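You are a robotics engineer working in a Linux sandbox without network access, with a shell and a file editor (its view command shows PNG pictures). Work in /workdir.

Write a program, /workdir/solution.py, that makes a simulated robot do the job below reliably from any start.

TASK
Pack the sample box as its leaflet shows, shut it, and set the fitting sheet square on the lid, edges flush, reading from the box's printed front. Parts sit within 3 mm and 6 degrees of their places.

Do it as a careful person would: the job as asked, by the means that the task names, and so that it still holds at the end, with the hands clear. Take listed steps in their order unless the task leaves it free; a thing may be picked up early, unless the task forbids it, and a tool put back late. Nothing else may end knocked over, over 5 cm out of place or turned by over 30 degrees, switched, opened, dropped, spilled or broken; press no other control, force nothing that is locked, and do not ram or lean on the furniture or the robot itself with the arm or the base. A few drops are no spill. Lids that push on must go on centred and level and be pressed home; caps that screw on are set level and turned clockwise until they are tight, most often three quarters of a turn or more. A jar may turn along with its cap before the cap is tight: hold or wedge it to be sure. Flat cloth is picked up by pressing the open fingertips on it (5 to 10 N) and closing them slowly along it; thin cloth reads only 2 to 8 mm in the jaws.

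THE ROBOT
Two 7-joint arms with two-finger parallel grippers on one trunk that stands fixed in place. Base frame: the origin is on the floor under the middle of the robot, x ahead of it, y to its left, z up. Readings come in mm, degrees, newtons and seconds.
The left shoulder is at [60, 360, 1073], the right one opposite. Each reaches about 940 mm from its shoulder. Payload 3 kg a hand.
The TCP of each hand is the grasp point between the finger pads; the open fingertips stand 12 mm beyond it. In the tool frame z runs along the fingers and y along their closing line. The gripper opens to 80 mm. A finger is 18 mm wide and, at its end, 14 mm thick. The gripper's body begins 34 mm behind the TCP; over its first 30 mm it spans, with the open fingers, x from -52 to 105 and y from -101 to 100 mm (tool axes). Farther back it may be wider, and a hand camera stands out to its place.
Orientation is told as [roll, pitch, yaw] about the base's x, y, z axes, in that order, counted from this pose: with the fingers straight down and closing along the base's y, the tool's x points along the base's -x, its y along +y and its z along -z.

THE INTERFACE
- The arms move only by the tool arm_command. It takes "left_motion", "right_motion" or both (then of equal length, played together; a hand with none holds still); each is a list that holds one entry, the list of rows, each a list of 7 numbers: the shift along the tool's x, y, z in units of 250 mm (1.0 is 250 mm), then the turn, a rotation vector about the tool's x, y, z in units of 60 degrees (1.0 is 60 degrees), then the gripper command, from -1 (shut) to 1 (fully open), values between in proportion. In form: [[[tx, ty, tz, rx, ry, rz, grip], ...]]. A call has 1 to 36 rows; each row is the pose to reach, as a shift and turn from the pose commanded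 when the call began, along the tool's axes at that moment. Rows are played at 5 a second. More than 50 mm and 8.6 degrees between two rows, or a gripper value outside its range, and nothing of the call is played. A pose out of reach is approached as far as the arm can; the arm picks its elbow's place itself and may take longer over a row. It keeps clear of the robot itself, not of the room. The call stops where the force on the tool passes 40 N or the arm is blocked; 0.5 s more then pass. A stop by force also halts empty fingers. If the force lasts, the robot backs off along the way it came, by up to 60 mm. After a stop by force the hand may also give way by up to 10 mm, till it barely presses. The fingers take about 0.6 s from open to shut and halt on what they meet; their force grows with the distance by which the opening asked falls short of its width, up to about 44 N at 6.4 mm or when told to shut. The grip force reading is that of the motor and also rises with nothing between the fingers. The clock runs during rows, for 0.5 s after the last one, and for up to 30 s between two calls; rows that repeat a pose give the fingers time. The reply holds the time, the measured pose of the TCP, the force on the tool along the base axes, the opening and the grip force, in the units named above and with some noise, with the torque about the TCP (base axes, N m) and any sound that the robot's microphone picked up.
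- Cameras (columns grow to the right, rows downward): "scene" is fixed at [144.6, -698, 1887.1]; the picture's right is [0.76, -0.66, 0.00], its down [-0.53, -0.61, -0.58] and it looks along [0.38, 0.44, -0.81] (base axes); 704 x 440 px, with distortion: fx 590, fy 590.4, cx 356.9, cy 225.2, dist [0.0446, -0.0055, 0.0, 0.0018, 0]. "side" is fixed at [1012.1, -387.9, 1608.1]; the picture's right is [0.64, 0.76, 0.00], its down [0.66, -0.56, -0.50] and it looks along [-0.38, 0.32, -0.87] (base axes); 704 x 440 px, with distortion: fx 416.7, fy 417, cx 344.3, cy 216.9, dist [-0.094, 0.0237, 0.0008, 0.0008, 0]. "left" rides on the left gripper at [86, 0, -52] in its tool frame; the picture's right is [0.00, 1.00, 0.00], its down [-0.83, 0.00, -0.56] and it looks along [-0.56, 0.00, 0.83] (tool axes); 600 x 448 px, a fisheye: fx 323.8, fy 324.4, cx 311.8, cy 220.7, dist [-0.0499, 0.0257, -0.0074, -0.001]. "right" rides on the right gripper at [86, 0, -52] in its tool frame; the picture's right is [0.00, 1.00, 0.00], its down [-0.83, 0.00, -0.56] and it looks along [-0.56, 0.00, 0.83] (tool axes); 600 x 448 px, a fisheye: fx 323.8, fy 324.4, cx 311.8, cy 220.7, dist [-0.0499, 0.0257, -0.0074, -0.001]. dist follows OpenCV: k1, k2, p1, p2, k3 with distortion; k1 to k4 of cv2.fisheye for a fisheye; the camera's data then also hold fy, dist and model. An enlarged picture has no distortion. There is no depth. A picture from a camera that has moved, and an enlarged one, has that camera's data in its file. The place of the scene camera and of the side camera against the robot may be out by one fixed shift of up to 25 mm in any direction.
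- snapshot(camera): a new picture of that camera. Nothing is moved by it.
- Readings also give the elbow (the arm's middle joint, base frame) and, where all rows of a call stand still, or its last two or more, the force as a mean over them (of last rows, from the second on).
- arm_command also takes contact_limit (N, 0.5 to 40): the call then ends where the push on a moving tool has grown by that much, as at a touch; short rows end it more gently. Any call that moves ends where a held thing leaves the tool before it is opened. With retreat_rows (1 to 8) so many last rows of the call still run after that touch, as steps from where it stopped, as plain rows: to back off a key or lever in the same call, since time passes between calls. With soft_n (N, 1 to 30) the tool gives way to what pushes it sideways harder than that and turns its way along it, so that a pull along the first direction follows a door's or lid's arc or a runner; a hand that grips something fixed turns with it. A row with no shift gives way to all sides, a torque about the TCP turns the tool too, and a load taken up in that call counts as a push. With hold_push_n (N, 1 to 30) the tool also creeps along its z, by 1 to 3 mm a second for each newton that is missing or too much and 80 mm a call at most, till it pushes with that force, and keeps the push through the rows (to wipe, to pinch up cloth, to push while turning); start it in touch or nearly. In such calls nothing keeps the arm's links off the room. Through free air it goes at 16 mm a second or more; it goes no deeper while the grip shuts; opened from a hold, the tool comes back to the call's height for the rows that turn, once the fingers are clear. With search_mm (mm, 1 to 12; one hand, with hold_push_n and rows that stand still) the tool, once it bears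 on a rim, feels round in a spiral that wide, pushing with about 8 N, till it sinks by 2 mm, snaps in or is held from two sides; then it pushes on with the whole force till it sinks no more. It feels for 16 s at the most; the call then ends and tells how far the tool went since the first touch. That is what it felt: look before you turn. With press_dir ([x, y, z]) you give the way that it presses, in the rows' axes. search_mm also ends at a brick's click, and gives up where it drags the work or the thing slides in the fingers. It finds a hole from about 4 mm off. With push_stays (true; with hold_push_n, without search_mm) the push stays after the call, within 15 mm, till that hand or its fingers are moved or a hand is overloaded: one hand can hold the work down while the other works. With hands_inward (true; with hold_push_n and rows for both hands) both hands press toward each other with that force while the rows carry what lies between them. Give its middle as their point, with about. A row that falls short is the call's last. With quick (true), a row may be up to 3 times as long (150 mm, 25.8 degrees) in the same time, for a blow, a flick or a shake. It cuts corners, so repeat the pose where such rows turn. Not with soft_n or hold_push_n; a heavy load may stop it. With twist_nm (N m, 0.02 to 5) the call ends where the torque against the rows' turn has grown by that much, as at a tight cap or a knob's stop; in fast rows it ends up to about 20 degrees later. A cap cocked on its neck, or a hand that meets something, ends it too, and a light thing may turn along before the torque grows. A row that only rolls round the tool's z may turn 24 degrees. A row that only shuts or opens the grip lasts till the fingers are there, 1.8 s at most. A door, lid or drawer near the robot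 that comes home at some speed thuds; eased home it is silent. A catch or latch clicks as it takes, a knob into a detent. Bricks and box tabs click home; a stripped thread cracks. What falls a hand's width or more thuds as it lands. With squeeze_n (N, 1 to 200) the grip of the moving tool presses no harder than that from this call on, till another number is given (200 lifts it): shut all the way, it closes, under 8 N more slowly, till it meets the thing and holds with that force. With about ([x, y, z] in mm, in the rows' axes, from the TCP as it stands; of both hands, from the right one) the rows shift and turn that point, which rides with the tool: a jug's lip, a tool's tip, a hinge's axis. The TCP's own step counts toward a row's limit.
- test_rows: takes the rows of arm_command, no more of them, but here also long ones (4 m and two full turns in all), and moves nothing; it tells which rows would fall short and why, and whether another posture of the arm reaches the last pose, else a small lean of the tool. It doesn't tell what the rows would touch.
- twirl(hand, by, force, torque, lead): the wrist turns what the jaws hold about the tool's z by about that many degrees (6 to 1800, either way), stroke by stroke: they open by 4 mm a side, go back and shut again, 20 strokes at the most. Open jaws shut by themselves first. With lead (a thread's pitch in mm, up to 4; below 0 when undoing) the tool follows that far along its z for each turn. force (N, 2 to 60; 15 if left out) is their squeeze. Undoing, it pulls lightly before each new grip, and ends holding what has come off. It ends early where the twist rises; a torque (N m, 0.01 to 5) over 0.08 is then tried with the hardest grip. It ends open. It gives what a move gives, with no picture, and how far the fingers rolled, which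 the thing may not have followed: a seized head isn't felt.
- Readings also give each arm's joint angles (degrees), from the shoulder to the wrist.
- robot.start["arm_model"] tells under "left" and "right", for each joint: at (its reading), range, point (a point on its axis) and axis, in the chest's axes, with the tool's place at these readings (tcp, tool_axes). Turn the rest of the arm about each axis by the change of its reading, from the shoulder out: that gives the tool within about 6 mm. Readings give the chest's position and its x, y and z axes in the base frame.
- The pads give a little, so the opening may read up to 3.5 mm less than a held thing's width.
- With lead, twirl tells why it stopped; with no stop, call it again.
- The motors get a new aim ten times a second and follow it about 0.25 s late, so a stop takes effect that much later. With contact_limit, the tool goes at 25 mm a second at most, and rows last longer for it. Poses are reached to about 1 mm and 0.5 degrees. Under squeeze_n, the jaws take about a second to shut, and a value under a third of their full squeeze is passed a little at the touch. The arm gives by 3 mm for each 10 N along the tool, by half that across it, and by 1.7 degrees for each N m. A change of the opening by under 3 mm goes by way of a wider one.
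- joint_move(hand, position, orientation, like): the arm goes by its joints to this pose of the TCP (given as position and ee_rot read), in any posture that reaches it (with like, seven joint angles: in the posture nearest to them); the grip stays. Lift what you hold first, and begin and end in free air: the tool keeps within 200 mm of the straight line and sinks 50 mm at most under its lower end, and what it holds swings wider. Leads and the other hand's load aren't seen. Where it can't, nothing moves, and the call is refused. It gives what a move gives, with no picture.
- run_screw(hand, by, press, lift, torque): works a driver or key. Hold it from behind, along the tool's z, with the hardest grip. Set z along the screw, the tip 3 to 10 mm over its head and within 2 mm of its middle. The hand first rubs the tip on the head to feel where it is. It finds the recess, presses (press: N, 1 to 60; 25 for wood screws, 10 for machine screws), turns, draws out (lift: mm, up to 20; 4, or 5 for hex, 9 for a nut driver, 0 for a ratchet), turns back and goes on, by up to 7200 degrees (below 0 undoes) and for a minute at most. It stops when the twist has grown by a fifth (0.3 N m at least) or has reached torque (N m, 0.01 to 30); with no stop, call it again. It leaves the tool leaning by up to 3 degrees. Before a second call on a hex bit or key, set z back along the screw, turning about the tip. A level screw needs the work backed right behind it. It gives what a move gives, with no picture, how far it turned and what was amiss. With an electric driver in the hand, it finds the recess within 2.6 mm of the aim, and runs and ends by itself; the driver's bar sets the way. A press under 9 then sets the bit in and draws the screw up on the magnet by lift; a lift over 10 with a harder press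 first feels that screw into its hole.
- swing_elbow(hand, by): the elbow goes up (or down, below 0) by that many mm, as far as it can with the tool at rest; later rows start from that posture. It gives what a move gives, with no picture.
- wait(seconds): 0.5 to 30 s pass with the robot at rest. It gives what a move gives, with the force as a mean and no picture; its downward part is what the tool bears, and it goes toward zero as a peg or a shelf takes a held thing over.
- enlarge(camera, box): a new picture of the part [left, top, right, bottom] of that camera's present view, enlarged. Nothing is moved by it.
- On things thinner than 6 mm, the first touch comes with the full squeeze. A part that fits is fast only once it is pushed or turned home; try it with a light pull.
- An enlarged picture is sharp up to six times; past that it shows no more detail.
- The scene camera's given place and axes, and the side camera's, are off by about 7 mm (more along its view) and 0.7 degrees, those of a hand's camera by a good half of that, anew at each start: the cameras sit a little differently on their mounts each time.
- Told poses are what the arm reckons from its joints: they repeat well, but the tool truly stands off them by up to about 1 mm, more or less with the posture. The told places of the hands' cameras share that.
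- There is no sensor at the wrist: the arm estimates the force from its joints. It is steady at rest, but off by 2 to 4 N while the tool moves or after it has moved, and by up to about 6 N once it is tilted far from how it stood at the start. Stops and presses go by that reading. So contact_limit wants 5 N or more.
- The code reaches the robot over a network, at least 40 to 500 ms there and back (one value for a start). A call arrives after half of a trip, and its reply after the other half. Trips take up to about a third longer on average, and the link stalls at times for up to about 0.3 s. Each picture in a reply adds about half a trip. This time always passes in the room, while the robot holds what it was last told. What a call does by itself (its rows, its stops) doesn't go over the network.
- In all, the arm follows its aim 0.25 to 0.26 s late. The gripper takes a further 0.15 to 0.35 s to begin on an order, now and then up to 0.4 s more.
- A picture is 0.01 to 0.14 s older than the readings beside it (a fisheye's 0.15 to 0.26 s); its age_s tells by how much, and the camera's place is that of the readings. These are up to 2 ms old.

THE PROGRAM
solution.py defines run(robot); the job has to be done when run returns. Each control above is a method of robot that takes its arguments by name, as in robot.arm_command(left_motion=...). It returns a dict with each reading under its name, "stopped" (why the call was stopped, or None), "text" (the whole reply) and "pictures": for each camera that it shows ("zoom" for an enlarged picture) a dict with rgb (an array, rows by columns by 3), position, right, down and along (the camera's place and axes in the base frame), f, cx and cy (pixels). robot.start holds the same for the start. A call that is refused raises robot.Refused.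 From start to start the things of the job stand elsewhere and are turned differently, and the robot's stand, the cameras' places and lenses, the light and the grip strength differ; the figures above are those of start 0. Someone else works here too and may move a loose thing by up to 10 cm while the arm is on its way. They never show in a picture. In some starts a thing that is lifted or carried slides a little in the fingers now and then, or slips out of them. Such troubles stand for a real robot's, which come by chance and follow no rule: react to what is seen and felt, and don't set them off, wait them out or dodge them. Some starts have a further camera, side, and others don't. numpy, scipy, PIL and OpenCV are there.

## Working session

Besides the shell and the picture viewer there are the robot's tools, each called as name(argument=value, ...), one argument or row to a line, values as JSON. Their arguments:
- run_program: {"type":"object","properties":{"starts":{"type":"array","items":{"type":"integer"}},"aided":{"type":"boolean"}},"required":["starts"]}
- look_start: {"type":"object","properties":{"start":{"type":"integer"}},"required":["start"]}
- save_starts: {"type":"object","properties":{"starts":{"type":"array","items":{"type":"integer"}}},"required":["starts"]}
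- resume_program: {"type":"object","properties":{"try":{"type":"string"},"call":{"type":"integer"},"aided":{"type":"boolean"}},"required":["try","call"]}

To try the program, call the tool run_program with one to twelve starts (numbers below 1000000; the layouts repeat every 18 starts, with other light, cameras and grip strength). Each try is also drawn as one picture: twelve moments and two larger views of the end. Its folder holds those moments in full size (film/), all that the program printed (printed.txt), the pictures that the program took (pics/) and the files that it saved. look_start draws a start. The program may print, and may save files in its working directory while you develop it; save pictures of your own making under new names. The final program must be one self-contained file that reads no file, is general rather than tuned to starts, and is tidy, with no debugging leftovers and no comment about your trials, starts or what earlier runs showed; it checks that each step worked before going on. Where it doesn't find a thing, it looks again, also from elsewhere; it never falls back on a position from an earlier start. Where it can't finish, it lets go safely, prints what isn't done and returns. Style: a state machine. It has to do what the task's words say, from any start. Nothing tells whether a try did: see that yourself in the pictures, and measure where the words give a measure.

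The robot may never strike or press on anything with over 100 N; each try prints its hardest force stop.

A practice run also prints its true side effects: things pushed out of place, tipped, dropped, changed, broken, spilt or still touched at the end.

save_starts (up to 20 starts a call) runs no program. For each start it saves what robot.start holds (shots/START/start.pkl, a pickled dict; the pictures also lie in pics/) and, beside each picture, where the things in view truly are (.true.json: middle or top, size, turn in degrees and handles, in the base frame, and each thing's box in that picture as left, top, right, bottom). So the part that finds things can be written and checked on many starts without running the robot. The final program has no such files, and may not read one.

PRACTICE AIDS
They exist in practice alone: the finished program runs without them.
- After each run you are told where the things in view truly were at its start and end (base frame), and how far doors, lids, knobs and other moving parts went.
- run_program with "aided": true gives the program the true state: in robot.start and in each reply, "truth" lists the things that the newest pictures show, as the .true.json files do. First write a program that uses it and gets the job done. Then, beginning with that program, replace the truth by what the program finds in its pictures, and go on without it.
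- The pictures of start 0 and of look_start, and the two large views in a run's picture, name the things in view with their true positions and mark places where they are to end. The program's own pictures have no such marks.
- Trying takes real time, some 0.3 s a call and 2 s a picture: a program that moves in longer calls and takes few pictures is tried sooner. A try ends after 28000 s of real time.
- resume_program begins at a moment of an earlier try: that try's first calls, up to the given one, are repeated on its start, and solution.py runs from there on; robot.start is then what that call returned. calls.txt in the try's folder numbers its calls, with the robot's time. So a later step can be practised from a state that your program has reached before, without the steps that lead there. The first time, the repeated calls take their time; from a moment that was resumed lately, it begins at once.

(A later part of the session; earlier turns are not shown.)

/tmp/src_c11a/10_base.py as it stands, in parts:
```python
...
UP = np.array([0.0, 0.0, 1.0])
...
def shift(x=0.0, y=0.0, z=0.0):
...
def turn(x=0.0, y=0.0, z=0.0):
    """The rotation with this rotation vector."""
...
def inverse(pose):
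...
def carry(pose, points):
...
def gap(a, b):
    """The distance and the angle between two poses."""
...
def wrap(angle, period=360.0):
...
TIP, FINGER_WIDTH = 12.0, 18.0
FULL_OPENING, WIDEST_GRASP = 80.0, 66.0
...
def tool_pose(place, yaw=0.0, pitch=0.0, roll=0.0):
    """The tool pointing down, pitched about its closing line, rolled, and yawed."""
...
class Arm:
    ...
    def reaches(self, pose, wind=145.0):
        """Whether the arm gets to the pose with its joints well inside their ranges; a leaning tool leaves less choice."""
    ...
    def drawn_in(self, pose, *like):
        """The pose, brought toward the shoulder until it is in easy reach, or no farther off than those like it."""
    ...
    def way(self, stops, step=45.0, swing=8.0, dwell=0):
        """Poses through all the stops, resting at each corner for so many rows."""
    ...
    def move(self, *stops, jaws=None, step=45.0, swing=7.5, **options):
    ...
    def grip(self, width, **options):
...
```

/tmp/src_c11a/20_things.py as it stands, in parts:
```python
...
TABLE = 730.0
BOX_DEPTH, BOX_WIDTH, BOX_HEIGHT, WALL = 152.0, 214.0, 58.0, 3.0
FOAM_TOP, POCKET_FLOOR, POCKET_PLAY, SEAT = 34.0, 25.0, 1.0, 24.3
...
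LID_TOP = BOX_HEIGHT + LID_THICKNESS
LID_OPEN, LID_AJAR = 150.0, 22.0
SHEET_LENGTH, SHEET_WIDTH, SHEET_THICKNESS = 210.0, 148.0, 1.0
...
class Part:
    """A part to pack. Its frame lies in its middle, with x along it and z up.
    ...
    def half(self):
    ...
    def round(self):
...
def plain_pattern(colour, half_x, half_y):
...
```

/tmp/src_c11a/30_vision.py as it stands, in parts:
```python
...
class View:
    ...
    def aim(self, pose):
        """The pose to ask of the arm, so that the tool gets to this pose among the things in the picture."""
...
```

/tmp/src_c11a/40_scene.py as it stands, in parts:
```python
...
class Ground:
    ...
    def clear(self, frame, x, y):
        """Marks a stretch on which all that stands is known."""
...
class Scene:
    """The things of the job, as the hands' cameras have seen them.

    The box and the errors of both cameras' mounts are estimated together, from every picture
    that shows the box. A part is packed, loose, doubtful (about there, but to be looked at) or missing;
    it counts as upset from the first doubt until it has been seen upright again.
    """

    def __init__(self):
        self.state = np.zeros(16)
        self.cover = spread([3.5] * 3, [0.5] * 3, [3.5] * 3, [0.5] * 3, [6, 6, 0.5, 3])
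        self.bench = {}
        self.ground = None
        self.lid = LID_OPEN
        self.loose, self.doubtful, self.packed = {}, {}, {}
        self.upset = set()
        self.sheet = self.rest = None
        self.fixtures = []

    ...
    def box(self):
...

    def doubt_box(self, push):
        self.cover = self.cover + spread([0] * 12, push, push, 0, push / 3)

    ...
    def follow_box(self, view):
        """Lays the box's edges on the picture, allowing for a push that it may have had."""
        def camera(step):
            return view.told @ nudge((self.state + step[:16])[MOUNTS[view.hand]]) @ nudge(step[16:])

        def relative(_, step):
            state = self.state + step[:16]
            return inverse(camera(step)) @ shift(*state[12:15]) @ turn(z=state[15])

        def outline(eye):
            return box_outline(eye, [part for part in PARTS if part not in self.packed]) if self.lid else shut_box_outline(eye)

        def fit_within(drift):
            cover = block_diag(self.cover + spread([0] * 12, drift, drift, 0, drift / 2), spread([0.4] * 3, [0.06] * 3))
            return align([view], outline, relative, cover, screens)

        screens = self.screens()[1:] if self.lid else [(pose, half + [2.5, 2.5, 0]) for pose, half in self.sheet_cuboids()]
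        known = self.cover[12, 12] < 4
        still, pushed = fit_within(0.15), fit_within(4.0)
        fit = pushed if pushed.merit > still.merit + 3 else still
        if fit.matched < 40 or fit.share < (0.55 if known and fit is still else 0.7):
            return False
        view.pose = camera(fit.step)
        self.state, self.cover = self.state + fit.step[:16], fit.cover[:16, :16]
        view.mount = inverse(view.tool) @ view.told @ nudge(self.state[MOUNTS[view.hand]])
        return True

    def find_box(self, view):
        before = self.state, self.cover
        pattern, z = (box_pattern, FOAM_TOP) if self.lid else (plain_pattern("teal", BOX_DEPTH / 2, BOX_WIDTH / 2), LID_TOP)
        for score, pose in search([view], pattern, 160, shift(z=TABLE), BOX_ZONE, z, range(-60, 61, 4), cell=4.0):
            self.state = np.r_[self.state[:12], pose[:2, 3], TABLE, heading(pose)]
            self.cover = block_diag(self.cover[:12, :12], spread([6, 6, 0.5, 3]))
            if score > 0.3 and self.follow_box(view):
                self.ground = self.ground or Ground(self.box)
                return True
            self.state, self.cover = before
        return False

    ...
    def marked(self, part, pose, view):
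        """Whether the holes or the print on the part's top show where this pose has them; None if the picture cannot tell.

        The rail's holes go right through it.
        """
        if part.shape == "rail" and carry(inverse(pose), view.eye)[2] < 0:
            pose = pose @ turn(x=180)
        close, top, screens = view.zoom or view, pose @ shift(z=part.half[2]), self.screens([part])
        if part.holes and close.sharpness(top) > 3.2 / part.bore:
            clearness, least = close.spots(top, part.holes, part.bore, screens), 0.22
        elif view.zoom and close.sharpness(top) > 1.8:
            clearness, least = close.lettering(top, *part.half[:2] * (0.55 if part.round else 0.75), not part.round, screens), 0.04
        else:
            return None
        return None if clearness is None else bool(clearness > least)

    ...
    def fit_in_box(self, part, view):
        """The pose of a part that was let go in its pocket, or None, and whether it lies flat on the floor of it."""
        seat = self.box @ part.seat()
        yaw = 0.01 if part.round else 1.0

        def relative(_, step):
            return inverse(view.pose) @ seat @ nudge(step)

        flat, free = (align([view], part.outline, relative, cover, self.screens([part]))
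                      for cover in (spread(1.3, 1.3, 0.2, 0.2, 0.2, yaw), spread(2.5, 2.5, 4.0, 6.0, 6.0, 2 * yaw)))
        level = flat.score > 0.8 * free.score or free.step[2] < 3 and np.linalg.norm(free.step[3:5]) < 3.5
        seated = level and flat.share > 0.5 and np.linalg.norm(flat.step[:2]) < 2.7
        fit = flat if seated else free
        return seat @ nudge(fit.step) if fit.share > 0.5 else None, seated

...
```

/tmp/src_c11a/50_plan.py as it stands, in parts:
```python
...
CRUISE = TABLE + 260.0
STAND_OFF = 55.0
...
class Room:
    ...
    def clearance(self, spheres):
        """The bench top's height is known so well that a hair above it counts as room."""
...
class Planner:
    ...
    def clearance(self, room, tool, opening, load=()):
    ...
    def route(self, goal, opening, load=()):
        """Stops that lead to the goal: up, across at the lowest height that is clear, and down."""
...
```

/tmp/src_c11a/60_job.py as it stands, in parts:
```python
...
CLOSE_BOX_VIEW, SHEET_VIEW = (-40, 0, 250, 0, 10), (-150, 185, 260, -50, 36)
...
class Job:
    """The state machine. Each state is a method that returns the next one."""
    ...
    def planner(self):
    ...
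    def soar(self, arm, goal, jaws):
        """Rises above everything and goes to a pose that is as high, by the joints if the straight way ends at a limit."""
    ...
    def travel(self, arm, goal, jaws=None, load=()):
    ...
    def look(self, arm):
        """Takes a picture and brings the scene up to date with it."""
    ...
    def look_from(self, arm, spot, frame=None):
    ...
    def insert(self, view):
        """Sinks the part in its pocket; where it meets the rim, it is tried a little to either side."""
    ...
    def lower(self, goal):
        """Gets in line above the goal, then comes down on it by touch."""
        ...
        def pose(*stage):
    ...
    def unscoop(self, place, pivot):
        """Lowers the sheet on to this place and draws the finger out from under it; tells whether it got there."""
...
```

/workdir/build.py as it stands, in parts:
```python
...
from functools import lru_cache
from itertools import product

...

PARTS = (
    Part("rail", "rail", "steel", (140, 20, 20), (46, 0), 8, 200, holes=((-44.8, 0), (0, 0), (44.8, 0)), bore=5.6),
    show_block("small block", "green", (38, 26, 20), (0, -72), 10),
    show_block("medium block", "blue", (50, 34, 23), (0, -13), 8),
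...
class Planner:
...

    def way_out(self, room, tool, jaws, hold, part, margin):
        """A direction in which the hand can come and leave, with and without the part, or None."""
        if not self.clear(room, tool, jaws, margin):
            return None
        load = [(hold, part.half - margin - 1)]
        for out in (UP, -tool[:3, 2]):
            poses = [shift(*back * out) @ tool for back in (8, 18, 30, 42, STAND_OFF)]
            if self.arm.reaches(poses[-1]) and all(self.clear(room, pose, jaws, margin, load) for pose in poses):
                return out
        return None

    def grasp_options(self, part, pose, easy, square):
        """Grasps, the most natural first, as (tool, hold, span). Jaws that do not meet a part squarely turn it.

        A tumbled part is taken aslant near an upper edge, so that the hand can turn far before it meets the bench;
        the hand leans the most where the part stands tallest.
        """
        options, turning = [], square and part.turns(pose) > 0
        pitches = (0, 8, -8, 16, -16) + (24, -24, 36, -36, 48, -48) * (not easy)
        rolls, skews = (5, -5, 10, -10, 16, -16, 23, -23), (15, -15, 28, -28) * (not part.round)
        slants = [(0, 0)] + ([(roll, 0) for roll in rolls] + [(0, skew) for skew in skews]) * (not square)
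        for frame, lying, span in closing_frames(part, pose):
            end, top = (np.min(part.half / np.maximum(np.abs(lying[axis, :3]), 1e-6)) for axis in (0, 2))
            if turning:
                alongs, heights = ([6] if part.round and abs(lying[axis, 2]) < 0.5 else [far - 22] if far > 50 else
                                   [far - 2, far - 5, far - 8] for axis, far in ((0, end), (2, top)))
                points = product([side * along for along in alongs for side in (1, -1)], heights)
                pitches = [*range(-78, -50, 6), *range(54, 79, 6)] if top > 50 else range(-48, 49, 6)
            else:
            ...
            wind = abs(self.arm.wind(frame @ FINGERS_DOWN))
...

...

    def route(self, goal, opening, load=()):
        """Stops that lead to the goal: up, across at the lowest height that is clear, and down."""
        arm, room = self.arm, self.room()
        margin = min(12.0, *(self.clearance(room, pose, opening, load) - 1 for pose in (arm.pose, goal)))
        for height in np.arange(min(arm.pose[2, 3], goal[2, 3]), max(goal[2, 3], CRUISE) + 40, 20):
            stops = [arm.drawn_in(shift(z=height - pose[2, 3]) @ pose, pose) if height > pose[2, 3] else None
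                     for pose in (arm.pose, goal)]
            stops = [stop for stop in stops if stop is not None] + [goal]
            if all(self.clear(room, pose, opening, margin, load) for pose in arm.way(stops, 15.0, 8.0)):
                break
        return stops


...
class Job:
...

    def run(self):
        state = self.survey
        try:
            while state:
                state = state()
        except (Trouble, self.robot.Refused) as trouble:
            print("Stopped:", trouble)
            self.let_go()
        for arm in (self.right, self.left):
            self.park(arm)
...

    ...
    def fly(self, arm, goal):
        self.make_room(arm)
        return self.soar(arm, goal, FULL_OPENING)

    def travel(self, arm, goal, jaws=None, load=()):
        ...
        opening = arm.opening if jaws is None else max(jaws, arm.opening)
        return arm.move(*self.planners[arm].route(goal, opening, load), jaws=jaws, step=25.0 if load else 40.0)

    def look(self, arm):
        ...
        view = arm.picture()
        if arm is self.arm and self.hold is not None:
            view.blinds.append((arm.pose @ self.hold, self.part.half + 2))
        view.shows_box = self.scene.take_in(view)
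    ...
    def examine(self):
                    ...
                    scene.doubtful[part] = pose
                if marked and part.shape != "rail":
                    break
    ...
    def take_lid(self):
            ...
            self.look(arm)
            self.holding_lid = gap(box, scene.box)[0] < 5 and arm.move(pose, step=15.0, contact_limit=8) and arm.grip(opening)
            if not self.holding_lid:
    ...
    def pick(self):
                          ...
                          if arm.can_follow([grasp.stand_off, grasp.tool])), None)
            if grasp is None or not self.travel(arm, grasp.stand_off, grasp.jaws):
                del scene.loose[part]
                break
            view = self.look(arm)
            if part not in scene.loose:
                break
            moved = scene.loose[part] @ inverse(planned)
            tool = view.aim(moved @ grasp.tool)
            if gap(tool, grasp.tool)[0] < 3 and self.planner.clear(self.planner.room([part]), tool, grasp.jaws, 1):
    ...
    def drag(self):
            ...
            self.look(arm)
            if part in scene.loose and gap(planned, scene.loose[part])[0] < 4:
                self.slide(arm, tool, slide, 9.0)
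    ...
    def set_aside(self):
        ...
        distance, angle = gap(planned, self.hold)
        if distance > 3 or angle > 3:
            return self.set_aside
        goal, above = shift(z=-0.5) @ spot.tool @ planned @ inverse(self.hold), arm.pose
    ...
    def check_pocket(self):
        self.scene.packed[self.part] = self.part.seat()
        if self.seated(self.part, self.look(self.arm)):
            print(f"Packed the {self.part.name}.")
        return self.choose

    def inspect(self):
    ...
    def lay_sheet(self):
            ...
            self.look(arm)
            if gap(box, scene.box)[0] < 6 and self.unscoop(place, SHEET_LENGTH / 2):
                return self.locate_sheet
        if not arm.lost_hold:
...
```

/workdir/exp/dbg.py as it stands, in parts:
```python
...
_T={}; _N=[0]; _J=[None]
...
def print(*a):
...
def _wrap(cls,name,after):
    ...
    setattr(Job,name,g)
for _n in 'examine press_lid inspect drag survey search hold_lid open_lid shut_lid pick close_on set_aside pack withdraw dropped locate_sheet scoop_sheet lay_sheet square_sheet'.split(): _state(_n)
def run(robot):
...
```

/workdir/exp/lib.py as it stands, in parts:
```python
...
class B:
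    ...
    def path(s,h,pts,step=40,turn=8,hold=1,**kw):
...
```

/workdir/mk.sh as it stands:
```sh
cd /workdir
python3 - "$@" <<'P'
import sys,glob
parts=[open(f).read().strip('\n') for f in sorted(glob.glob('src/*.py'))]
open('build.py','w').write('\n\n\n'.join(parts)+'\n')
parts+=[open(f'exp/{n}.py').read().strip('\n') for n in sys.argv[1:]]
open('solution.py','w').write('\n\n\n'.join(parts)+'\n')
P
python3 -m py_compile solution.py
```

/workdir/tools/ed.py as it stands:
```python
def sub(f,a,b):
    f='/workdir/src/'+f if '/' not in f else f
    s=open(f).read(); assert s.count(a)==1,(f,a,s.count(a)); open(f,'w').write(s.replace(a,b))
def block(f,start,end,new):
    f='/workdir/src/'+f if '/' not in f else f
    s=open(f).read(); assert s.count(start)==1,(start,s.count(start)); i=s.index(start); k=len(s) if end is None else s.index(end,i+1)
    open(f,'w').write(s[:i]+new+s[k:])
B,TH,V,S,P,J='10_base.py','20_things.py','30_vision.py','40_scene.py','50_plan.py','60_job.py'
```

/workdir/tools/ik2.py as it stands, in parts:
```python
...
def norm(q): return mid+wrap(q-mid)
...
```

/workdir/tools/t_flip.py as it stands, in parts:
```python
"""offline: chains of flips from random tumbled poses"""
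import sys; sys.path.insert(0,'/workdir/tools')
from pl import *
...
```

```bash
cd /workdir && cat src/30_vision.py
```

```text
# ---------------------------------------------------------------- pictures

GAMMA = 1.8
BENCH_COLOUR = np.array([170.0, 152.0, 128.0])
COLOURS = {  # hue, saturation and brightness in a picture that is balanced on the bench's colour
    "red": ((-12, 13), (0.33, 1), (70, 999)),
    "orange": ((15, 37), (0.38, 1), (190, 999)),
    "yellow": ((40, 61), (0.45, 1), (140, 999)),
    "green": ((85, 136), (0.2, 1), (70, 999)),
    "teal": ((105, 180), (0.12, 1), (35, 170)),
    "blue": ((212, 236), (0.3, 1), (70, 999)),
    "white": ((-30, 330), (0, 0.15), (200, 999)),
    "steel": ((-30, 330), (0, 0.14), (90, 999)),
    "black": ((-30, 330), (0, 0.45), (0, 85)),
    "bench": ((24, 46), (0.16, 0.35), (95, 235)),
    "dull": ((-30, 330), (0, 0.35), (75, 200)),
}


def camera_pose(picture):
    pose = shift(*picture["position"])
    axes = np.array([picture["right"], picture["down"], picture["along"]], float).T
    pose[:3, :3] = Rotation.from_matrix(axes).as_matrix()
    return pose


class View:
    """One picture from a hand's camera, with the camera's place and the hand that was in the way."""

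    def __init__(self, picture, hand, tool, opening):
        self.hand, self.tool, self.opening = hand, tool, opening
        self.told = self.pose = camera_pose(picture)
        self.mount = inverse(tool) @ self.told
        self.focus = np.array([picture["f"], picture.get("fy", picture["f"])])
        self.centre = np.array([picture["cx"], picture["cy"]])
        self.bend = picture["dist"] if picture.get("model") == "fisheye" else None
        self.light = cv2.GaussianBlur(np.asarray(picture["rgb"], np.float32) ** GAMMA, (0, 0), 0.6)
        self.rgb = self.light ** (1 / GAMMA)
        self.hsv, self.zoom, self.shows_box = None, None, False
        self.blinds = [(pose, half + 2.0) for pose, half in finger_cuboids(tool, opening) + palm_cuboids(tool)]

    @property
    def eye(self):
        return place_of(self.pose)

    @property
    def true_tool(self):
        """Where the tool stands against the things in this picture."""
        return self.pose @ inverse(self.mount)

    def aim(self, pose):
        """The pose to ask of the arm, so that the tool gets to this pose among the things in the picture."""
        return self.tool @ inverse(self.true_tool) @ pose

    def locate(self, pose):
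        """Where among the things in the picture the tool stands, when the arm tells this pose."""
        return self.true_tool @ inverse(self.tool) @ pose

    def add_zoom(self, picture):
        """Keeps an enlarged picture that was taken from the same place."""
        self.zoom = View(picture, self.hand, self.tool, self.opening)
        self.zoom.pose = self.pose @ inverse(self.told) @ self.zoom.told

    def sharpness(self, frame):
        """The pixels to a mm on a face, given as a frame with z out of it; none if it is seen nearly edge-on."""
        toward = carry(inverse(frame), self.eye)
        return self.focus[0] * toward[2] / (toward @ toward) * (unit(toward)[2] > 0.25)

    def lens(self, points):
        """The pixels of points given in the camera's frame."""
        aside = np.maximum(np.hypot(points[..., 0], points[..., 1]), 1e-9)
        angle = np.arctan2(aside, points[..., 2])
        if self.bend is None:
            radius = np.tan(np.minimum(angle, 1.4))
        else:
            angle = np.minimum(angle, 1.3)
            radius = angle * np.polyval([*self.bend[::-1], 1.0], angle ** 2)
        return points[..., :2] * (radius / aside)[..., None] * self.focus + self.centre

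    def pixels(self, points):
        return self.lens(carry(inverse(self.pose), points))

    def framed(self, pixels, border=3):
        inside = ((pixels >= border) & (pixels < np.array(self.rgb.shape[1::-1]) - 1 - border)).all(-1)
        return inside & (np.linalg.norm((pixels - self.centre) / self.focus, axis=-1) < 0.97)

    def sees(self, points, cuboids=()):
        return self.framed(self.pixels(points)) & ~screened(self.eye, points, self.blinds + list(cuboids))

    def sample(self, pixels, image=None):
        """Reads the picture, or a map of it, at a two-dimensional array of pixels."""
        return cv2.remap(self.rgb if image is None else image, pixels.astype(np.float32), None,
                         cv2.INTER_LINEAR, borderMode=cv2.BORDER_REPLICATE)

    def balance(self, bench):
        """Takes the light and the camera's cast out, given how the bench looks."""
        self.hsv = cv2.cvtColor((self.rgb * BENCH_COLOUR / bench).astype(np.float32), cv2.COLOR_RGB2HSV)
        self.hsv[..., 0] = (self.hsv[..., 0] + 30) % 360 - 30

    def shows(self, colour):
        low, high = np.array(COLOURS[colour]).T
        return ((self.hsv >= low) & (self.hsv <= high)).all(-1).astype(np.float32)

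    def read_at(self, points, image, cuboids):
        """A map's values at those of the points that are in sight; nothing, if few are."""
        seen = points[self.sees(points, cuboids)]
        return self.sample(self.pixels(seen)[None], image)[0] if len(seen) > 0.25 * len(points) else np.zeros(1)

    def share(self, colour, points, cuboids=()):
        return self.read_at(points, self.shows(colour), cuboids).mean()

    def ink(self, points, cuboids=()):
        """How much darker than the paper the print makes this stretch of it."""
        values = self.read_at(points, self.rgb[..., 0], cuboids) + 1.0
        return 1 - values.mean() / np.percentile(values, 80)

    def spots(self, frame, holes, bore, cuboids):
        """How much darker than all that is round them these holes in a face look, or None if they are hidden."""
        rings = np.array([np.r_[[(*hole, 0)], circle(*hole, 0, 1.1 * bore, 10)[:, 0]] for hole in holes])
        rings = rings[self.sees(carry(frame, rings), cuboids).all(1)]
        if not len(rings):
            return None
        shades = np.array([self.sample(self.pixels(carry(frame @ shift(x, y), rings))).sum(-1) + 10
                           for x, y in product((-0.35 * bore, 0, 0.35 * bore), repeat=2)])
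        return np.median(1 - shades[..., 0] / shades[..., 1:].min(-1), 1).max()

    def lettering(self, frame, half_x, half_y, light, cuboids):
        """How clearly the middle of a face shows fine strokes of light or of dark print, or None if it is hidden."""
        points = plane(frame, (-half_x, half_x), (-half_y, half_y), 0.0, 0.25)
        seen = self.sees(points, cuboids)
        if seen.mean() < 0.7:
            return None
        face = cv2.GaussianBlur(self.sample(self.pixels(points)), (0, 0), 1.0)
        strokes = cv2.morphologyEx(face, cv2.MORPH_TOPHAT if light else cv2.MORPH_BLACKHAT, np.ones((9, 9)))
        return np.percentile(strokes.max(-1)[seen], 85) / np.median(face.max(-1) + 10)

    def bare(self):
        """The wide, even, dull stretches of the picture: bench tops and floor."""
        smooth = cv2.GaussianBlur(self.rgb, (0, 0), 1.0)
        spread_near = cv2.morphologyEx(smooth, cv2.MORPH_GRADIENT, np.ones((3, 3))).max(-1)
        even = (self.shows("dull") + self.shows("bench") > 0) & (spread_near < 0.12 * smooth.max(-1))
        even = cv2.morphologyEx(even.astype(np.uint8), cv2.MORPH_OPEN, np.ones((5, 5)))
        _, labels, stats, _ = cv2.connectedComponentsWithStats(even, connectivity=4)
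        return cv2.dilate(even * (stats[labels, cv2.CC_STAT_AREA] > 2500), np.ones((3, 3)))


def plane(frame, x_span, y_span, z, cell):
    x, y = np.meshgrid(np.arange(*x_span, cell), np.arange(*y_span, cell), indexing="ij")
    return carry(frame, np.stack([x, y, np.full_like(x, z)], -1))


def search(views, pattern, radius, frame, spans, z, yaws, cuboids=(), cell=2.5, count=4):
    """The best places and yaws of a colour pattern in a level plane, as (score, pose), best first."""
    points = plane(frame, *spans, z, cell)
    steps = np.arange(-(radius // cell), radius // cell + 1) * cell
    x, y = np.meshgrid(steps, steps, indexing="ij")
    seen = [view.sees(points, cuboids) for view in views]
    pixels = [view.pixels(points) for view in views]
    maps = {colour: (sum(view.sample(at, view.shows(colour)) * clear for view, at, clear in zip(views, pixels, seen))
                     / np.maximum(sum(seen), 1)).astype(np.float32) for colour in pattern(x, y)}
    scores = []
    for yaw in yaws:
        turned = pattern(x * cos(yaw) + y * sin(yaw), y * cos(yaw) - x * sin(yaw))
        scores.append(np.mean([cv2.filter2D(maps[colour], -1, (wanted / wanted.sum() - banned / banned.sum()),
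                                            borderType=cv2.BORDER_CONSTANT)
                               for colour, (wanted, banned) in turned.items()], 0))
    best, best_yaw = np.max(scores, 0), np.asarray(yaws)[np.argmax(scores, 0)]
    found = []
    for _ in range(count):
        at = np.unravel_index(best.argmax(), best.shape)
        found.append((best[at], shift(*points[at]) @ turn_of(frame) @ turn(z=best_yaw[at])))
        best[np.linalg.norm(points - points[at], axis=-1) < 15] = -1
    return found


# ---------------------------------------------------------------- fitting outlines

@dataclass
class Fit:
    step: np.ndarray
    cover: np.ndarray
    samples: int = 0
    matched: int = 0
    score: float = 0.0
    surprise: float = 0.0

    @property
    def share(self):
        return self.matched / max(self.samples, 1)

    @property
    def merit(self):
        return self.score - self.surprise


def crossings(view, pixels, normals, tints, radius):
    """Where edges cross the normal through each pixel, and how clear they are, from 0 to 1."""
    steps = np.arange(-radius - 1, radius + 1.1, 0.5)
    line = pixels[:, None] + steps[:, None] * normals[:, None]
    aside = (normals[:, ::-1] * [1, -1])[:, None]
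    light = sum(view.sample(line + way * aside, view.light) for way in (-1.0, 0.0, 1.0)) / 3

    def rising(profile):
        change = profile[:, 2:] - profile[:, :-2]
        return np.where(tints.any(1)[:, None], (change * tints[:, None]).sum(-1), np.linalg.norm(change, axis=-1))

    rise, contrast = rising(light), rising(light ** (1 / GAMMA))
    before, here, after = rise[:, :-2], rise[:, 1:-1], rise[:, 2:]
    peaks = np.where((here > before) & (here >= after), np.maximum(contrast[:, 1:-1] - 3.0, 0), 0)
    places = steps[2:-2] + 0.25 * (before - after) / np.minimum(before - 2 * here + after, -1e-6)
    best = np.argsort(-peaks, axis=1)[:, :6]
    peaks, places = np.take_along_axis(peaks, best, 1), np.take_along_axis(places, best, 1)
    return np.where(peaks > 0, places, 0), peaks / (peaks + 5.0)


def observe(view, outline, relative, step, cover, cuboids):
    """How the outline's samples move with the step, and the edges that lie within their doubt."""
    seen = relative(view, step)
    edges = outline(place_of(inverse(seen)))
    edges = edges[view.sees(carry(view.pose @ seen, edges[:, 0]), cuboids)]
    if not len(edges):
        return np.zeros((0, len(step))), np.zeros((0, 6)), np.zeros((0, 6))
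    pixels, along, across = (view.lens(carry(seen, edges[:, 0] + 0.1 * way)) for way in (0, edges[:, 1], edges[:, 2]))
    normals = unit((along - pixels)[:, ::-1] * [1, -1])
    normals *= np.where(((across - pixels) * normals).sum(1) < 0, -1, 1)[:, None]
    slopes = np.stack([((view.lens(carry(relative(view, step + 0.01 * axis), edges[:, 0])) - pixels) * normals).sum(1)
                       for axis in np.eye(len(step))], 1) / 0.01
    doubt = np.sqrt(((slopes @ cover) * slopes).sum(1))
    radius = np.ceil(np.clip(3 * np.percentile(doubt, 80), 3, 60))
    return (slopes, *crossings(view, pixels, normals, edges[:, 3], radius))


def agreement(moves, places, clear, blur):
    return (clear * np.exp(-0.5 * ((moves[..., None] - places) / blur) ** 2)).max(-1)


def pull_in(change, slopes, places, clear, back, precision, blur):
    """Draws the outline onto the edges near it while the reach of each edge shrinks."""
    for width in np.geomspace(blur, 0.6, 8):
        pull = clear * np.exp(-0.5 * (((slopes @ change)[:, None] - places) / width) ** 2)
        pull /= (pull.sum(1, keepdims=True) + 0.25) * max(width, 1.2) ** 2
        firmness = precision + slopes.T @ (slopes * pull.sum(1)[:, None])
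        change = np.linalg.solve(firmness, slopes.T @ (pull * places).sum(1) + precision @ back)
    return change, firmness


def align(views, outline, relative, cover, cuboids=()):
    """Finds the step, within the doubt of this covariance, that lays an outline on the pictures' edges.

    relative(view, step) is the thing's pose in the camera's frame, outline(eye) its edges.
    """
    precision = np.linalg.inv(cover)
    fit = Fit(np.zeros(len(cover)), cover)
    for narrowing in (1.0, 0.2, 0.0):
        doubt = cover * narrowing ** 2
        slopes, places, clear = (np.concatenate(column) for column in zip(
            *(observe(view, outline, relative, fit.step, doubt, cuboids) for view in views)))
        if len(slopes) < 12:
            return Fit(np.zeros(len(cover)), cover)
        draws = np.random.default_rng(0).standard_normal((1 + int(2500 * narrowing), len(cover)))
        draws = 1.2 * narrowing * draws @ np.linalg.cholesky(cover).T
        draws[0] = 0
        few = slice(None, None, len(slopes) // 150 + 1)
        moves = draws @ slopes[few].T
        blur = max(1.0, moves.std() / 4)
        votes = agreement(moves, places[few], clear[few], blur).sum(1)
        trials = [pull_in(draws[i], slopes, places, clear, -fit.step, precision, blur) for i in np.argsort(-votes)[:6]]
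        change, firmness = max(trials, key=lambda trial: agreement(slopes @ trial[0], places, clear, 0.8).sum()
                               - 0.5 * (fit.step + trial[0]) @ precision @ (fit.step + trial[0]))
        hits = agreement(slopes @ change, places, clear, 0.8)
        step = fit.step + change
        fit = Fit(step, np.linalg.inv(firmness), len(hits), (hits > 0.25).sum(), hits.sum(), 0.5 * step @ precision @ step)
    return fit


def spread(*doubts):
    return np.diag(np.square(np.concatenate([np.ravel(doubt) for doubt in doubts])))
```

```bash
cd /workdir && python3 - <<'E'
import sys; sys.path.insert(0,'/workdir/tools')
from ed import *
block(P,'    def route(self',None,'''    def route(self, goal, opening, load=()):
        """Stops that lead to the goal: up, across at the lowest height that is clear, and down; or None."""
        arm, room = self.arm, self.room()
        ends = min(self.clearance(room, pose, opening, load) for pose in (arm.pose, goal))
        for margin, height in product((12.0, 0.5), np.arange(min(arm.pose[2, 3], goal[2, 3]), max(goal[2, 3], CRUISE) + 40, 20)):
            stops = [self.over(pose, height - pose[2, 3]) for pose in (arm.pose, goal) if height > pose[2, 3]] + [goal]
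            if all(self.clear(room, pose, opening, min(margin, ends - 1), load) for pose in arm.way(stops, 15.0, 8.0)):
                return stops
        return None
''')
block(P,'    def way_out(self','    def grasp_options','''    def over(self, pose, by):
        return self.arm.drawn_in(shift(z=by) @ pose, pose)

    def way_out(self, room, tool, jaws, hold, part, margin):
        """A direction in which the hand can leave, with and without the part, to a place from which it can rise; or None."""
        if not self.clear(room, tool, jaws, margin):
            return None
        load = [(hold, part.half - margin - 1)]
        for out in (UP, -tool[:3, 2]):
            poses = [shift(*back * out) @ tool for back in (8, 18, 30, 42, STAND_OFF)]
            if self.arm.reaches(poses[-1]) and all(self.clear(room, pose, jaws, margin, load) for pose in chain(
                    poses, (self.over(poses[-1], by) for by in (25, 50, 80, 120)))):
                return out
        return None

''')
sub(B,'from itertools import product','from itertools import chain, product')
sub(J,'''        return arm.move(*self.planners[arm].route(goal, opening, load), jaws=jaws, step=25.0 if load else 40.0)
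''','''        stops = self.planners[arm].route(goal, opening, load)
        return stops is not None and arm.move(*stops, jaws=jaws, step=25.0 if load else 40.0)
''')
sub(J,'''            if grasp is None or not self.travel(arm, grasp.stand_off, grasp.jaws):
                del scene.loose[part]
                break
            view = self.look(arm)
            if part not in scene.loose:
                break
''','''            if grasp is None or not self.travel(arm, grasp.stand_off, grasp.jaws):
                self.planner.blocked += [grasp.tool] if grasp else []
                del scene.loose[part]
                break
            view = self.look(arm)
            if part not in scene.loose or scene.astray:
                break
''')
sub(J,'''            while state:
                state = state()
''','''            while state:
                if self.scene.astray and not self.holding_lid:
                    self.find_box()
                state = state()
''')
sub(J,'''        return self.soar(arm, goal, FULL_OPENING)
''','''        return self.soar(arm, goal, arm.jaws if self.laden(arm) else FULL_OPENING)
''')
sub(J,'''        if arm is self.arm and self.hold is not None:
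            view.blinds''','''        if self.laden(arm):
            view.blinds''')
sub(J,'''    def run(self):
        state = self.survey''','''    def laden(self, arm):
        return arm is self.arm and self.hold is not None

    def run(self):
        state = self.survey''')
sub(J,'''        if distance > 3 or angle > 3:
            return self.set_aside''','''        if distance > 3 or angle > 3 or self.scene.astray:
            return self.set_aside''')
sub(J,'''            if part in scene.loose and gap(planned, scene.loose[part])[0] < 4:''','''            if part in scene.loose and gap(planned, scene.loose[part])[0] < 4 and not scene.astray:''')
sub(J,'''            self.holding_lid = gap(box, scene.box)[0] < 5 and arm.move(pose, step=15.0, contact_limit=8) and arm.grip(opening)''',
'''            self.holding_lid = scene.box_stands_at(box) and arm.move(pose, step=15.0, contact_limit=8) and arm.grip(opening)''')
sub(J,'''            if gap(box, scene.box)[0] < 6 and self.unscoop(place, SHEET_LENGTH / 2):
''','''            if scene.box_stands_at(box) and self.unscoop(place, SHEET_LENGTH / 2):
                scene.covered = True
''')
sub(S,'''        self.lid = LID_OPEN
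        self.loose''','''        self.lid, self.covered, self.astray = LID_OPEN, False, False
        self.loose''')
sub(S,'''    that shows the box. A part is packed''','''    that shows the box; it is astray when a picture that should show it does not, and covered once the sheet
    lies on it. A part is packed''')
sub(S,'''    def doubt_box(self, push):''','''    def box_stands_at(self, pose):
        return gap(pose, self.box)[0] < 5 and not self.astray

    def doubt_box(self, push):''')
sub(S,'''        if fit.matched < 40 or fit.share < (0.55 if known and fit is still else 0.7):
            return False
        view.pose = camera(fit.step)
        self.state, self.cover = self.state + fit.step[:16], fit.cover[:16, :16]
''','''        if fit.matched < 40 or fit.share < (0.55 if known and fit is still else 0.7):
            self.astray |= bool(still.samples > 110 and still.share < 0.22)
            return False
        view.pose = camera(fit.step)
        self.state, self.cover, self.astray = self.state + fit.step[:16], fit.cover[:16, :16], False
''')
sub(S,'''        before = self.state, self.cover
        pattern, z = (box_pattern, FOAM_TOP) if self.lid else (plain_pattern("teal", BOX_DEPTH / 2, BOX_WIDTH / 2), LID_TOP)
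''','''        before = self.state, self.cover, self.astray
        top = plain_pattern("white" if self.covered else "teal", BOX_DEPTH / 2, BOX_WIDTH / 2)
        pattern, z = (box_pattern, FOAM_TOP) if self.lid else (top, LID_TOP)
''')
sub(S,'''            self.state, self.cover = before
''','''            self.state, self.cover, self.astray = before
''')
E
sed -n 70,85p src/40_scene.py; cat tools/t_flip.py | head -60; cat tools/pl.py | head -40
```

```text
    def on_bench(self, points):
        return self.whole_bench[self.cells(points)[:2]].all()


class Scene:
    """The things of the job, as the hands' cameras have seen them.

    The box and the errors of both cameras' mounts are estimated together, from every picture
    that shows the box; it is astray when a picture that should show it does not, and covered once the sheet
    lies on it. A part is packed, loose, doubtful (about there, but to be looked at) or missing;
    it counts as upset from the first doubt until it has been seen upright again.
    """

    def __init__(self):
        self.state = np.zeros(16)
        self.cover = spread([3.5] * 3, [0.5] * 3, [3.5] * 3, [0.5] * 3, [6, 6, 0.5, 3])
"""offline: chains of flips from random tumbled poses"""
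import sys; sys.path.insert(0,'/workdir/tools')
from pl import *
rg=np.random.default_rng(int(sys.argv[1])); only=sys.argv[2].split(',') if len(sys.argv)>2 else None
for s,j in scenes([int(x) for x in (sys.argv[3].split(",") if len(sys.argv)>3 else rg.choice(18,4,replace=False))]):
    sc=j.scene; L=dict(sc.loose); pl=j.planner
    for i,p in enumerate(PARTS):
        if only and p.name.split()[0] not in only: continue
        sc.packed={q:q.seat() for q in PARTS[:i]}; sc.loose={q:L[q] for q in PARTS[i+1:] if q in L}; sc.upset={p}
        k=rg.integers(1,len(p.rests)); room=pl.room()
        for _ in range(200):
            pose=shift(*(L[p][:2,3]+rg.uniform(-60,60,2)),TABLE)@p.grounded(turn(z=rg.uniform(0,360))@p.rests[k])
            b=skin([(pose,p.half)],8)[:,:3]
            if room.distances(b).min()>1 and sc.ground.on_bench(b): break
        out=[]; t=time.time()
        for step in range(7):
            sc.loose[p]=pose; pl.verdicts.clear()
            if not p.turns(pose): break
            g=pl.best_grasp(p)
            if g is None: g=pl.best_grasp(p,lid=22); out.append('L')
            if g is None: out.append('NOGRASP'); break
            j.right.pose=shift(z=35)@g.tool; del sc.loose[p]; h=nudge(rg.normal(0,1,6)*[.7,0,.5,0,1,0])@g.hold; r=pl.parking(p,h,g.span)
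            if r is None: out.append('NOPARK'); break
            sl=gap(r[0].tool@h,r[1])[1]
            out.append(f"{p.turns(pose)}>{p.turns(r[1])}[p{yaw_and_lean(g.tool)[1][1]:.0f} q{yaw_and_lean(r[0].tool)[1][1]:.0f} s{sl:.0f}]"); pose=r[1]
        print(s,p.name,k,*out,round(time.time()-t),flush=True)
"""offline: first plan for each part in each dataset"""
import sys; sys.path.insert(0,'/workdir/tools')
from rv import *
import t8,functools
def scenes(only=None):
    done=set()
    for d in sorted(glob.glob('/workdir/runs/0[2-9][0-9]_start*'),reverse=True)+SETS:
        s=int(d.split('start')[1])%18
        if s in done or (only and s not in only): continue
        f=f'/tmp/scene_{os.path.basename(d)}.pkl'
        if '/009_' not in d and len(names(d))<11: continue
        done.add(s); j=job(d)
        if not os.path.exists(f):
            if '/009_' in d: k=t8.setup(d)[0]
            else:
                k,_=survey(d); T0={t['name']:t for n in names(d)[:10] for t in meta(d,n)['truth'] or []}
                for p in PARTS:
                    if p not in k.scene.loose and TN[p] in T0: k.scene.loose[p]=truepose(T0[TN[p]],p)
            pickle.dump(k.scene.__dict__,open(f,'wb'))
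        j.scene.__dict__.update(pickle.load(open(f,'rb')))
        for a in (j.right,j.left): a.can_follow=lambda *a:True
        yield s,j
def desc(j,p,g):
    if not g: return '-'
    y,l=yaw_and_lean(g.tool); adv=j.planner.advances(p,j.scene.loose[p],g.hold,g.span)
    sk=wrap(yaw_of(g.tool)-heading(j.scene.loose[p]),90)*(not p.round)
    return (f's{sk:.0f}' if abs(sk)>9 else 'D' if adv and abs(l[0])<1 and abs(g.hold[0,3])<8 else 'i')+(f'({l[0]:.0f},{l[1]:.0f})' if np.abs(l).max()>1 else '')+('t' if g.jaws-g.span<15.9 else '')
if __name__=='__main__':
  for s,j in sorted(scenes(list(map(int,sys.argv[1:])))):
    t=time.time(); out=[]; sc=j.scene
    for p in PARTS:
        if p not in sc.loose: out.append('?'); continue
        for q in j.planners.values(): q.verdicts.clear()
        r='NONE'
        for lid in (150,22):
            tc=j.tactic(p,lid)
            if tc:
                j.arm=tc[1]; r='L'*(lid<100)+'<'*(j.arm is j.left)+('drag' if tc[0]==j.drag else 'O:'+tc[2].name[:3] if tc[2] is not p else desc(j,p,j.planner.best_grasp(p,lid=lid))); break
        j.arm=j.right
        j.planner.verdicts.clear()
```

```bash
cd /workdir && python3 - <<'E'
import sys; sys.path.insert(0,'/workdir/tools')
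from ed import *
sub(S,'''    that shows the box; it is astray when a picture that should show it does not, and covered once the sheet
    lies on it. A part is packed, loose, doubtful (about there, but to be looked at) or missing;
    it counts as upset from the first doubt until it has been seen upright again.
''','''    that shows the box. It is astray when a picture that should show it does not, and covered once
    the sheet lies on it. A part is packed, loose, doubtful (about there, but to be looked at) or missing;
    it counts as upset from the first doubt until it has been seen upright again.
''')
E
sh mk.sh dbg; sed -n 40,60p tools/pl.py; (time timeout 550 python3 tools/pl.py 0 1 2 3 4 5 6 7 8 > /tmp/p1.txt 2>&1) 2>&1 | grep real & (timeout 550 python3 tools/pl.py 9 10 11 12 13 14 15 16 17 > /tmp/p2.txt 2>&1); wait; cat /tmp/p1.txt /tmp/p2.txt
```

```text
        j.planner.verdicts.clear()
        easy=[o for o in j.planner.grasp_options(p,shift(600,-250,730+p.half[2])@turn(z=90*(p.shape!='pack')),True,True) if j.planner.advances(p,np.eye(4),o[1],o[2])]
        out.append(r+('' if easy else '!NOPACK')); sc.packed[p]=p.seat(); del sc.loose[p]
    print(s,out,round(time.time()-t,1),flush=True)
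real	2m38.359s
0 ['D', 'D', 'LD(0,8)', 'D', 'D', 'D', 'D'] 4.0
1 ['i(-5,-0)', 'Dt', 'D', 'D(0,-24)', 'D(0,24)', 'D(0,-8)', 'D'] 4.6
2 ['D', 'O:lar', 'D', 'D', 'D', 'Dt', 'D'] 3.7
3 ['D(0,8)', 'LD(-0,-8)', 'D', 'D(-0,-8)', 'D', 'D', 'D'] 3.1
4 ['LD', 'D', 'D', 'D(-0,-16)', 'D', 'D', 'D(0,-8)'] 4.5
5 ['i(-0,-24)', 'Li(0,-8)', 'D', 'D', 'D', 'Dt', 'D'] 4.0
6 ['D(0,24)', 'D(-0,16)', 'LD(-0,8)', 'D', 'D', 'D(0,8)', 'D'] 3.1
7 ['s-15', 'D', 'D', 'LD', 'D(0,-16)t', 'D', 'D'] 3.8
8 ['D', 'D', 'D', 'D', 'D', 'D', 'D'] 2.5
9 ['D', 'LD', 's15(0,48)', 'D(-0,8)', 'Dt', 'i(0,36)', 'i(-0,36)'] 7.6
10 ['D', 'D(0,-16)', 'D(-0,-8)', 'D', 'D(0,-8)', 'D', 'D'] 2.9
11 ['s15(0,24)', 'D(0,-16)t', 'D', 'LD(0,8)', 'D', 'D', 'D'] 3.4
12 ['i', 'D', 'D', 'D', 'D', 'D', 'D'] 2.6
13 ['s15(0,-24)', 'D', 'D(-0,24)', 'D', 'D', 'D(-0,-8)', 'LD'] 5.3
14 ['i', 'D', 'D', 'Li(0,-8)', 'D', 'D', 'i(0,36)'] 6.0
15 ['i(-5,24)', 'D', 'D(-0,24)', 'i', 'D', 'Dt', 'LD(0,24)'] 4.9
16 ['LD', 'D', 'D', 'D', 'D', 'D', 'D'] 4.8
17 ['LD(0,8)', 'D', 'D', 'i', 'D', 'Dt', 'D'] 5.1
```

```bash
cd /workdir && python3 - <<'E'
import sys; sys.path.insert(0,'/workdir/tools')
from ed import *
sub(J,'''        if self.seated(self.part, self.look(self.arm)):
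            print(f"Packed the {self.part.name}.")
        return self.choose
''','''        if not self.seated(self.part, self.look(self.arm)):
            return self.choose
        print(f"Packed the {self.part.name}.")
        return self.centre_rail if list(self.scene.packed) == [RAIL] else self.choose

    def centre_rail(self):
        """The rail's narrow foot lets it stand toward the front of its pocket; the shut fingers then push it to the middle."""
        arm, scene = self.right, self.scene
        self.attempts["centre the rail"] += 1
        if RAIL not in scene.packed or RAIL.pocket[0] - scene.packed[RAIL][0, 3] < 1.3 or self.attempts["centre the rail"] > 3:
            return self.choose
        box, end = scene.box, tool_pose((RAIL.pocket[0] - RAIL.half[1] - FINGER_WIDTH / 2 + 0.3, 0, FOAM_TOP + 1.5 + TIP))
        if self.travel(arm, box @ shift(-8, 0, 35) @ end, 0.0):
            view = self.look(arm)
            start, goal = (view.aim(scene.box @ shift(-back) @ end) for back in (8, 0))
            if view.shows_box and scene.box_stands_at(box) and self.lower(start):
                arm.move(goal, step=1.0, contact_limit=12)
                arm.move(start, step=4.0)
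                scene.doubt_box(2.0)
            arm.move(shift(z=STAND_OFF) @ arm.pose, step=20.0)
        self.seated(RAIL, self.look_from(arm, CLOSE_BOX_VIEW))
        return self.centre_rail
''')
sub(TH,'''PARTS = (
    Part("rail", "rail", "steel", (140, 20, 20), (46, 0), 8, 200, holes=((-44.8, 0), (0, 0), (44.8, 0)), bore=5.6),
''','''RAIL = Part("rail", "rail", "steel", (140, 20, 20), (46, 0), 8, 200, holes=((-44.8, 0), (0, 0), (44.8, 0)), bore=5.6)
PARTS = (
    RAIL,
''')
sub(S,'''        level = flat.score > 0.8 * free.score or free.step[2] < 3 and np.linalg.norm(free.step[3:5]) < 3.5
        seated = level and flat.share > 0.5 and np.linalg.norm(flat.step[:2]) < 2.7
''','''        level = flat.score > 0.8 * free.score or free.step[2] + np.abs(np.radians(free.step[3:5])) @ part.half[1::-1] < 4
        seated = level and flat.share > 0.5 and np.linalg.norm(flat.step[:2]) < (3.9 if part is RAIL else 2.7)
''')
E
grep -n 'shape == "rail"\|shape != "rail"' src/*.py | wc -l
sed -i 's/part\.shape == "rail"/part is RAIL/g; s/part\.shape != "rail"/part is not RAIL/g' src/*.py
grep -n 'is RAIL\|is not RAIL' src/*.py | cut -c1-150
sed -i "s/for _n in 'examine /for _n in 'centre_rail examine /" exp/dbg.py
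cat > exp/railonly.py <<'E'
_ch=Job.choose
def _choose(j):
    return None if RAIL in j.scene.packed else _ch(j)
Job.choose=_choose
def _trail(r,j,p,v):
    b,x=_T['white sample box'],_T['sample rail']; box=shift(*b['centre'][:2],TABLE)@turn(z=b['yaw']+90)
    print('   TRUE rail',carry(inverse(box),x['centre'])[:2]-RAIL.pocket,x['tilt'],round(wrap(x['yaw']-b['yaw'],180),1),'box',b['centre'][:2],b['yaw'])
_wrap(Job,'seated',_trail)
E
sh mk.sh dbg railonly; python3 tools/final.py 39 42 43 | cut -c1-60
```

```text
7
src/40_scene.py:219:        if part is RAIL and carry(inverse(pose), view.eye)[2] < 0:
src/40_scene.py:233:        roll = [8.0] if part is RAIL and abs(pose[2, 1]) > 0.9 else []
src/40_scene.py:244:        coloured = part is RAIL or all(any(view.share(part.colour, end, screens) > 0.35 for view in views) for end in ends)
src/40_scene.py:351:        seated = level and flat.share > 0.5 and np.linalg.norm(flat.step[:2]) < (3.9 if part is RAIL else 2.7)
src/50_plan.py:276:        alongs = (0, 30, -30, 55, -55) if part is RAIL else (0,)
src/50_plan.py:300:        scene, depth, rail = self.scene, FOAM_TOP - SEAT, part is RAIL
src/60_job.py:244:                if marked and part is not RAIL:
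src/60_job.py:490:                scene.doubt_box(3.0 if part is RAIL else 0.7)
039_start10 rai(-0.1,0.2) sma(0.0,-1.3) med(0.7,0.6) lar(-0.
039_start11 rai(-1.0,0.8) sma(1.3,0.0) med(0.2,0.0) lar(-0.0
042_start37
043_start36 rai(-2.0,-0.5)
043_start39 rai(153.1,-168.5 T13)
043_start41 rai(1.0,-1.0) sma(143.3,-142.5)
043_start44 rai(-0.7,-1.3)
043_start49 rai(-3.0,0.0)
```

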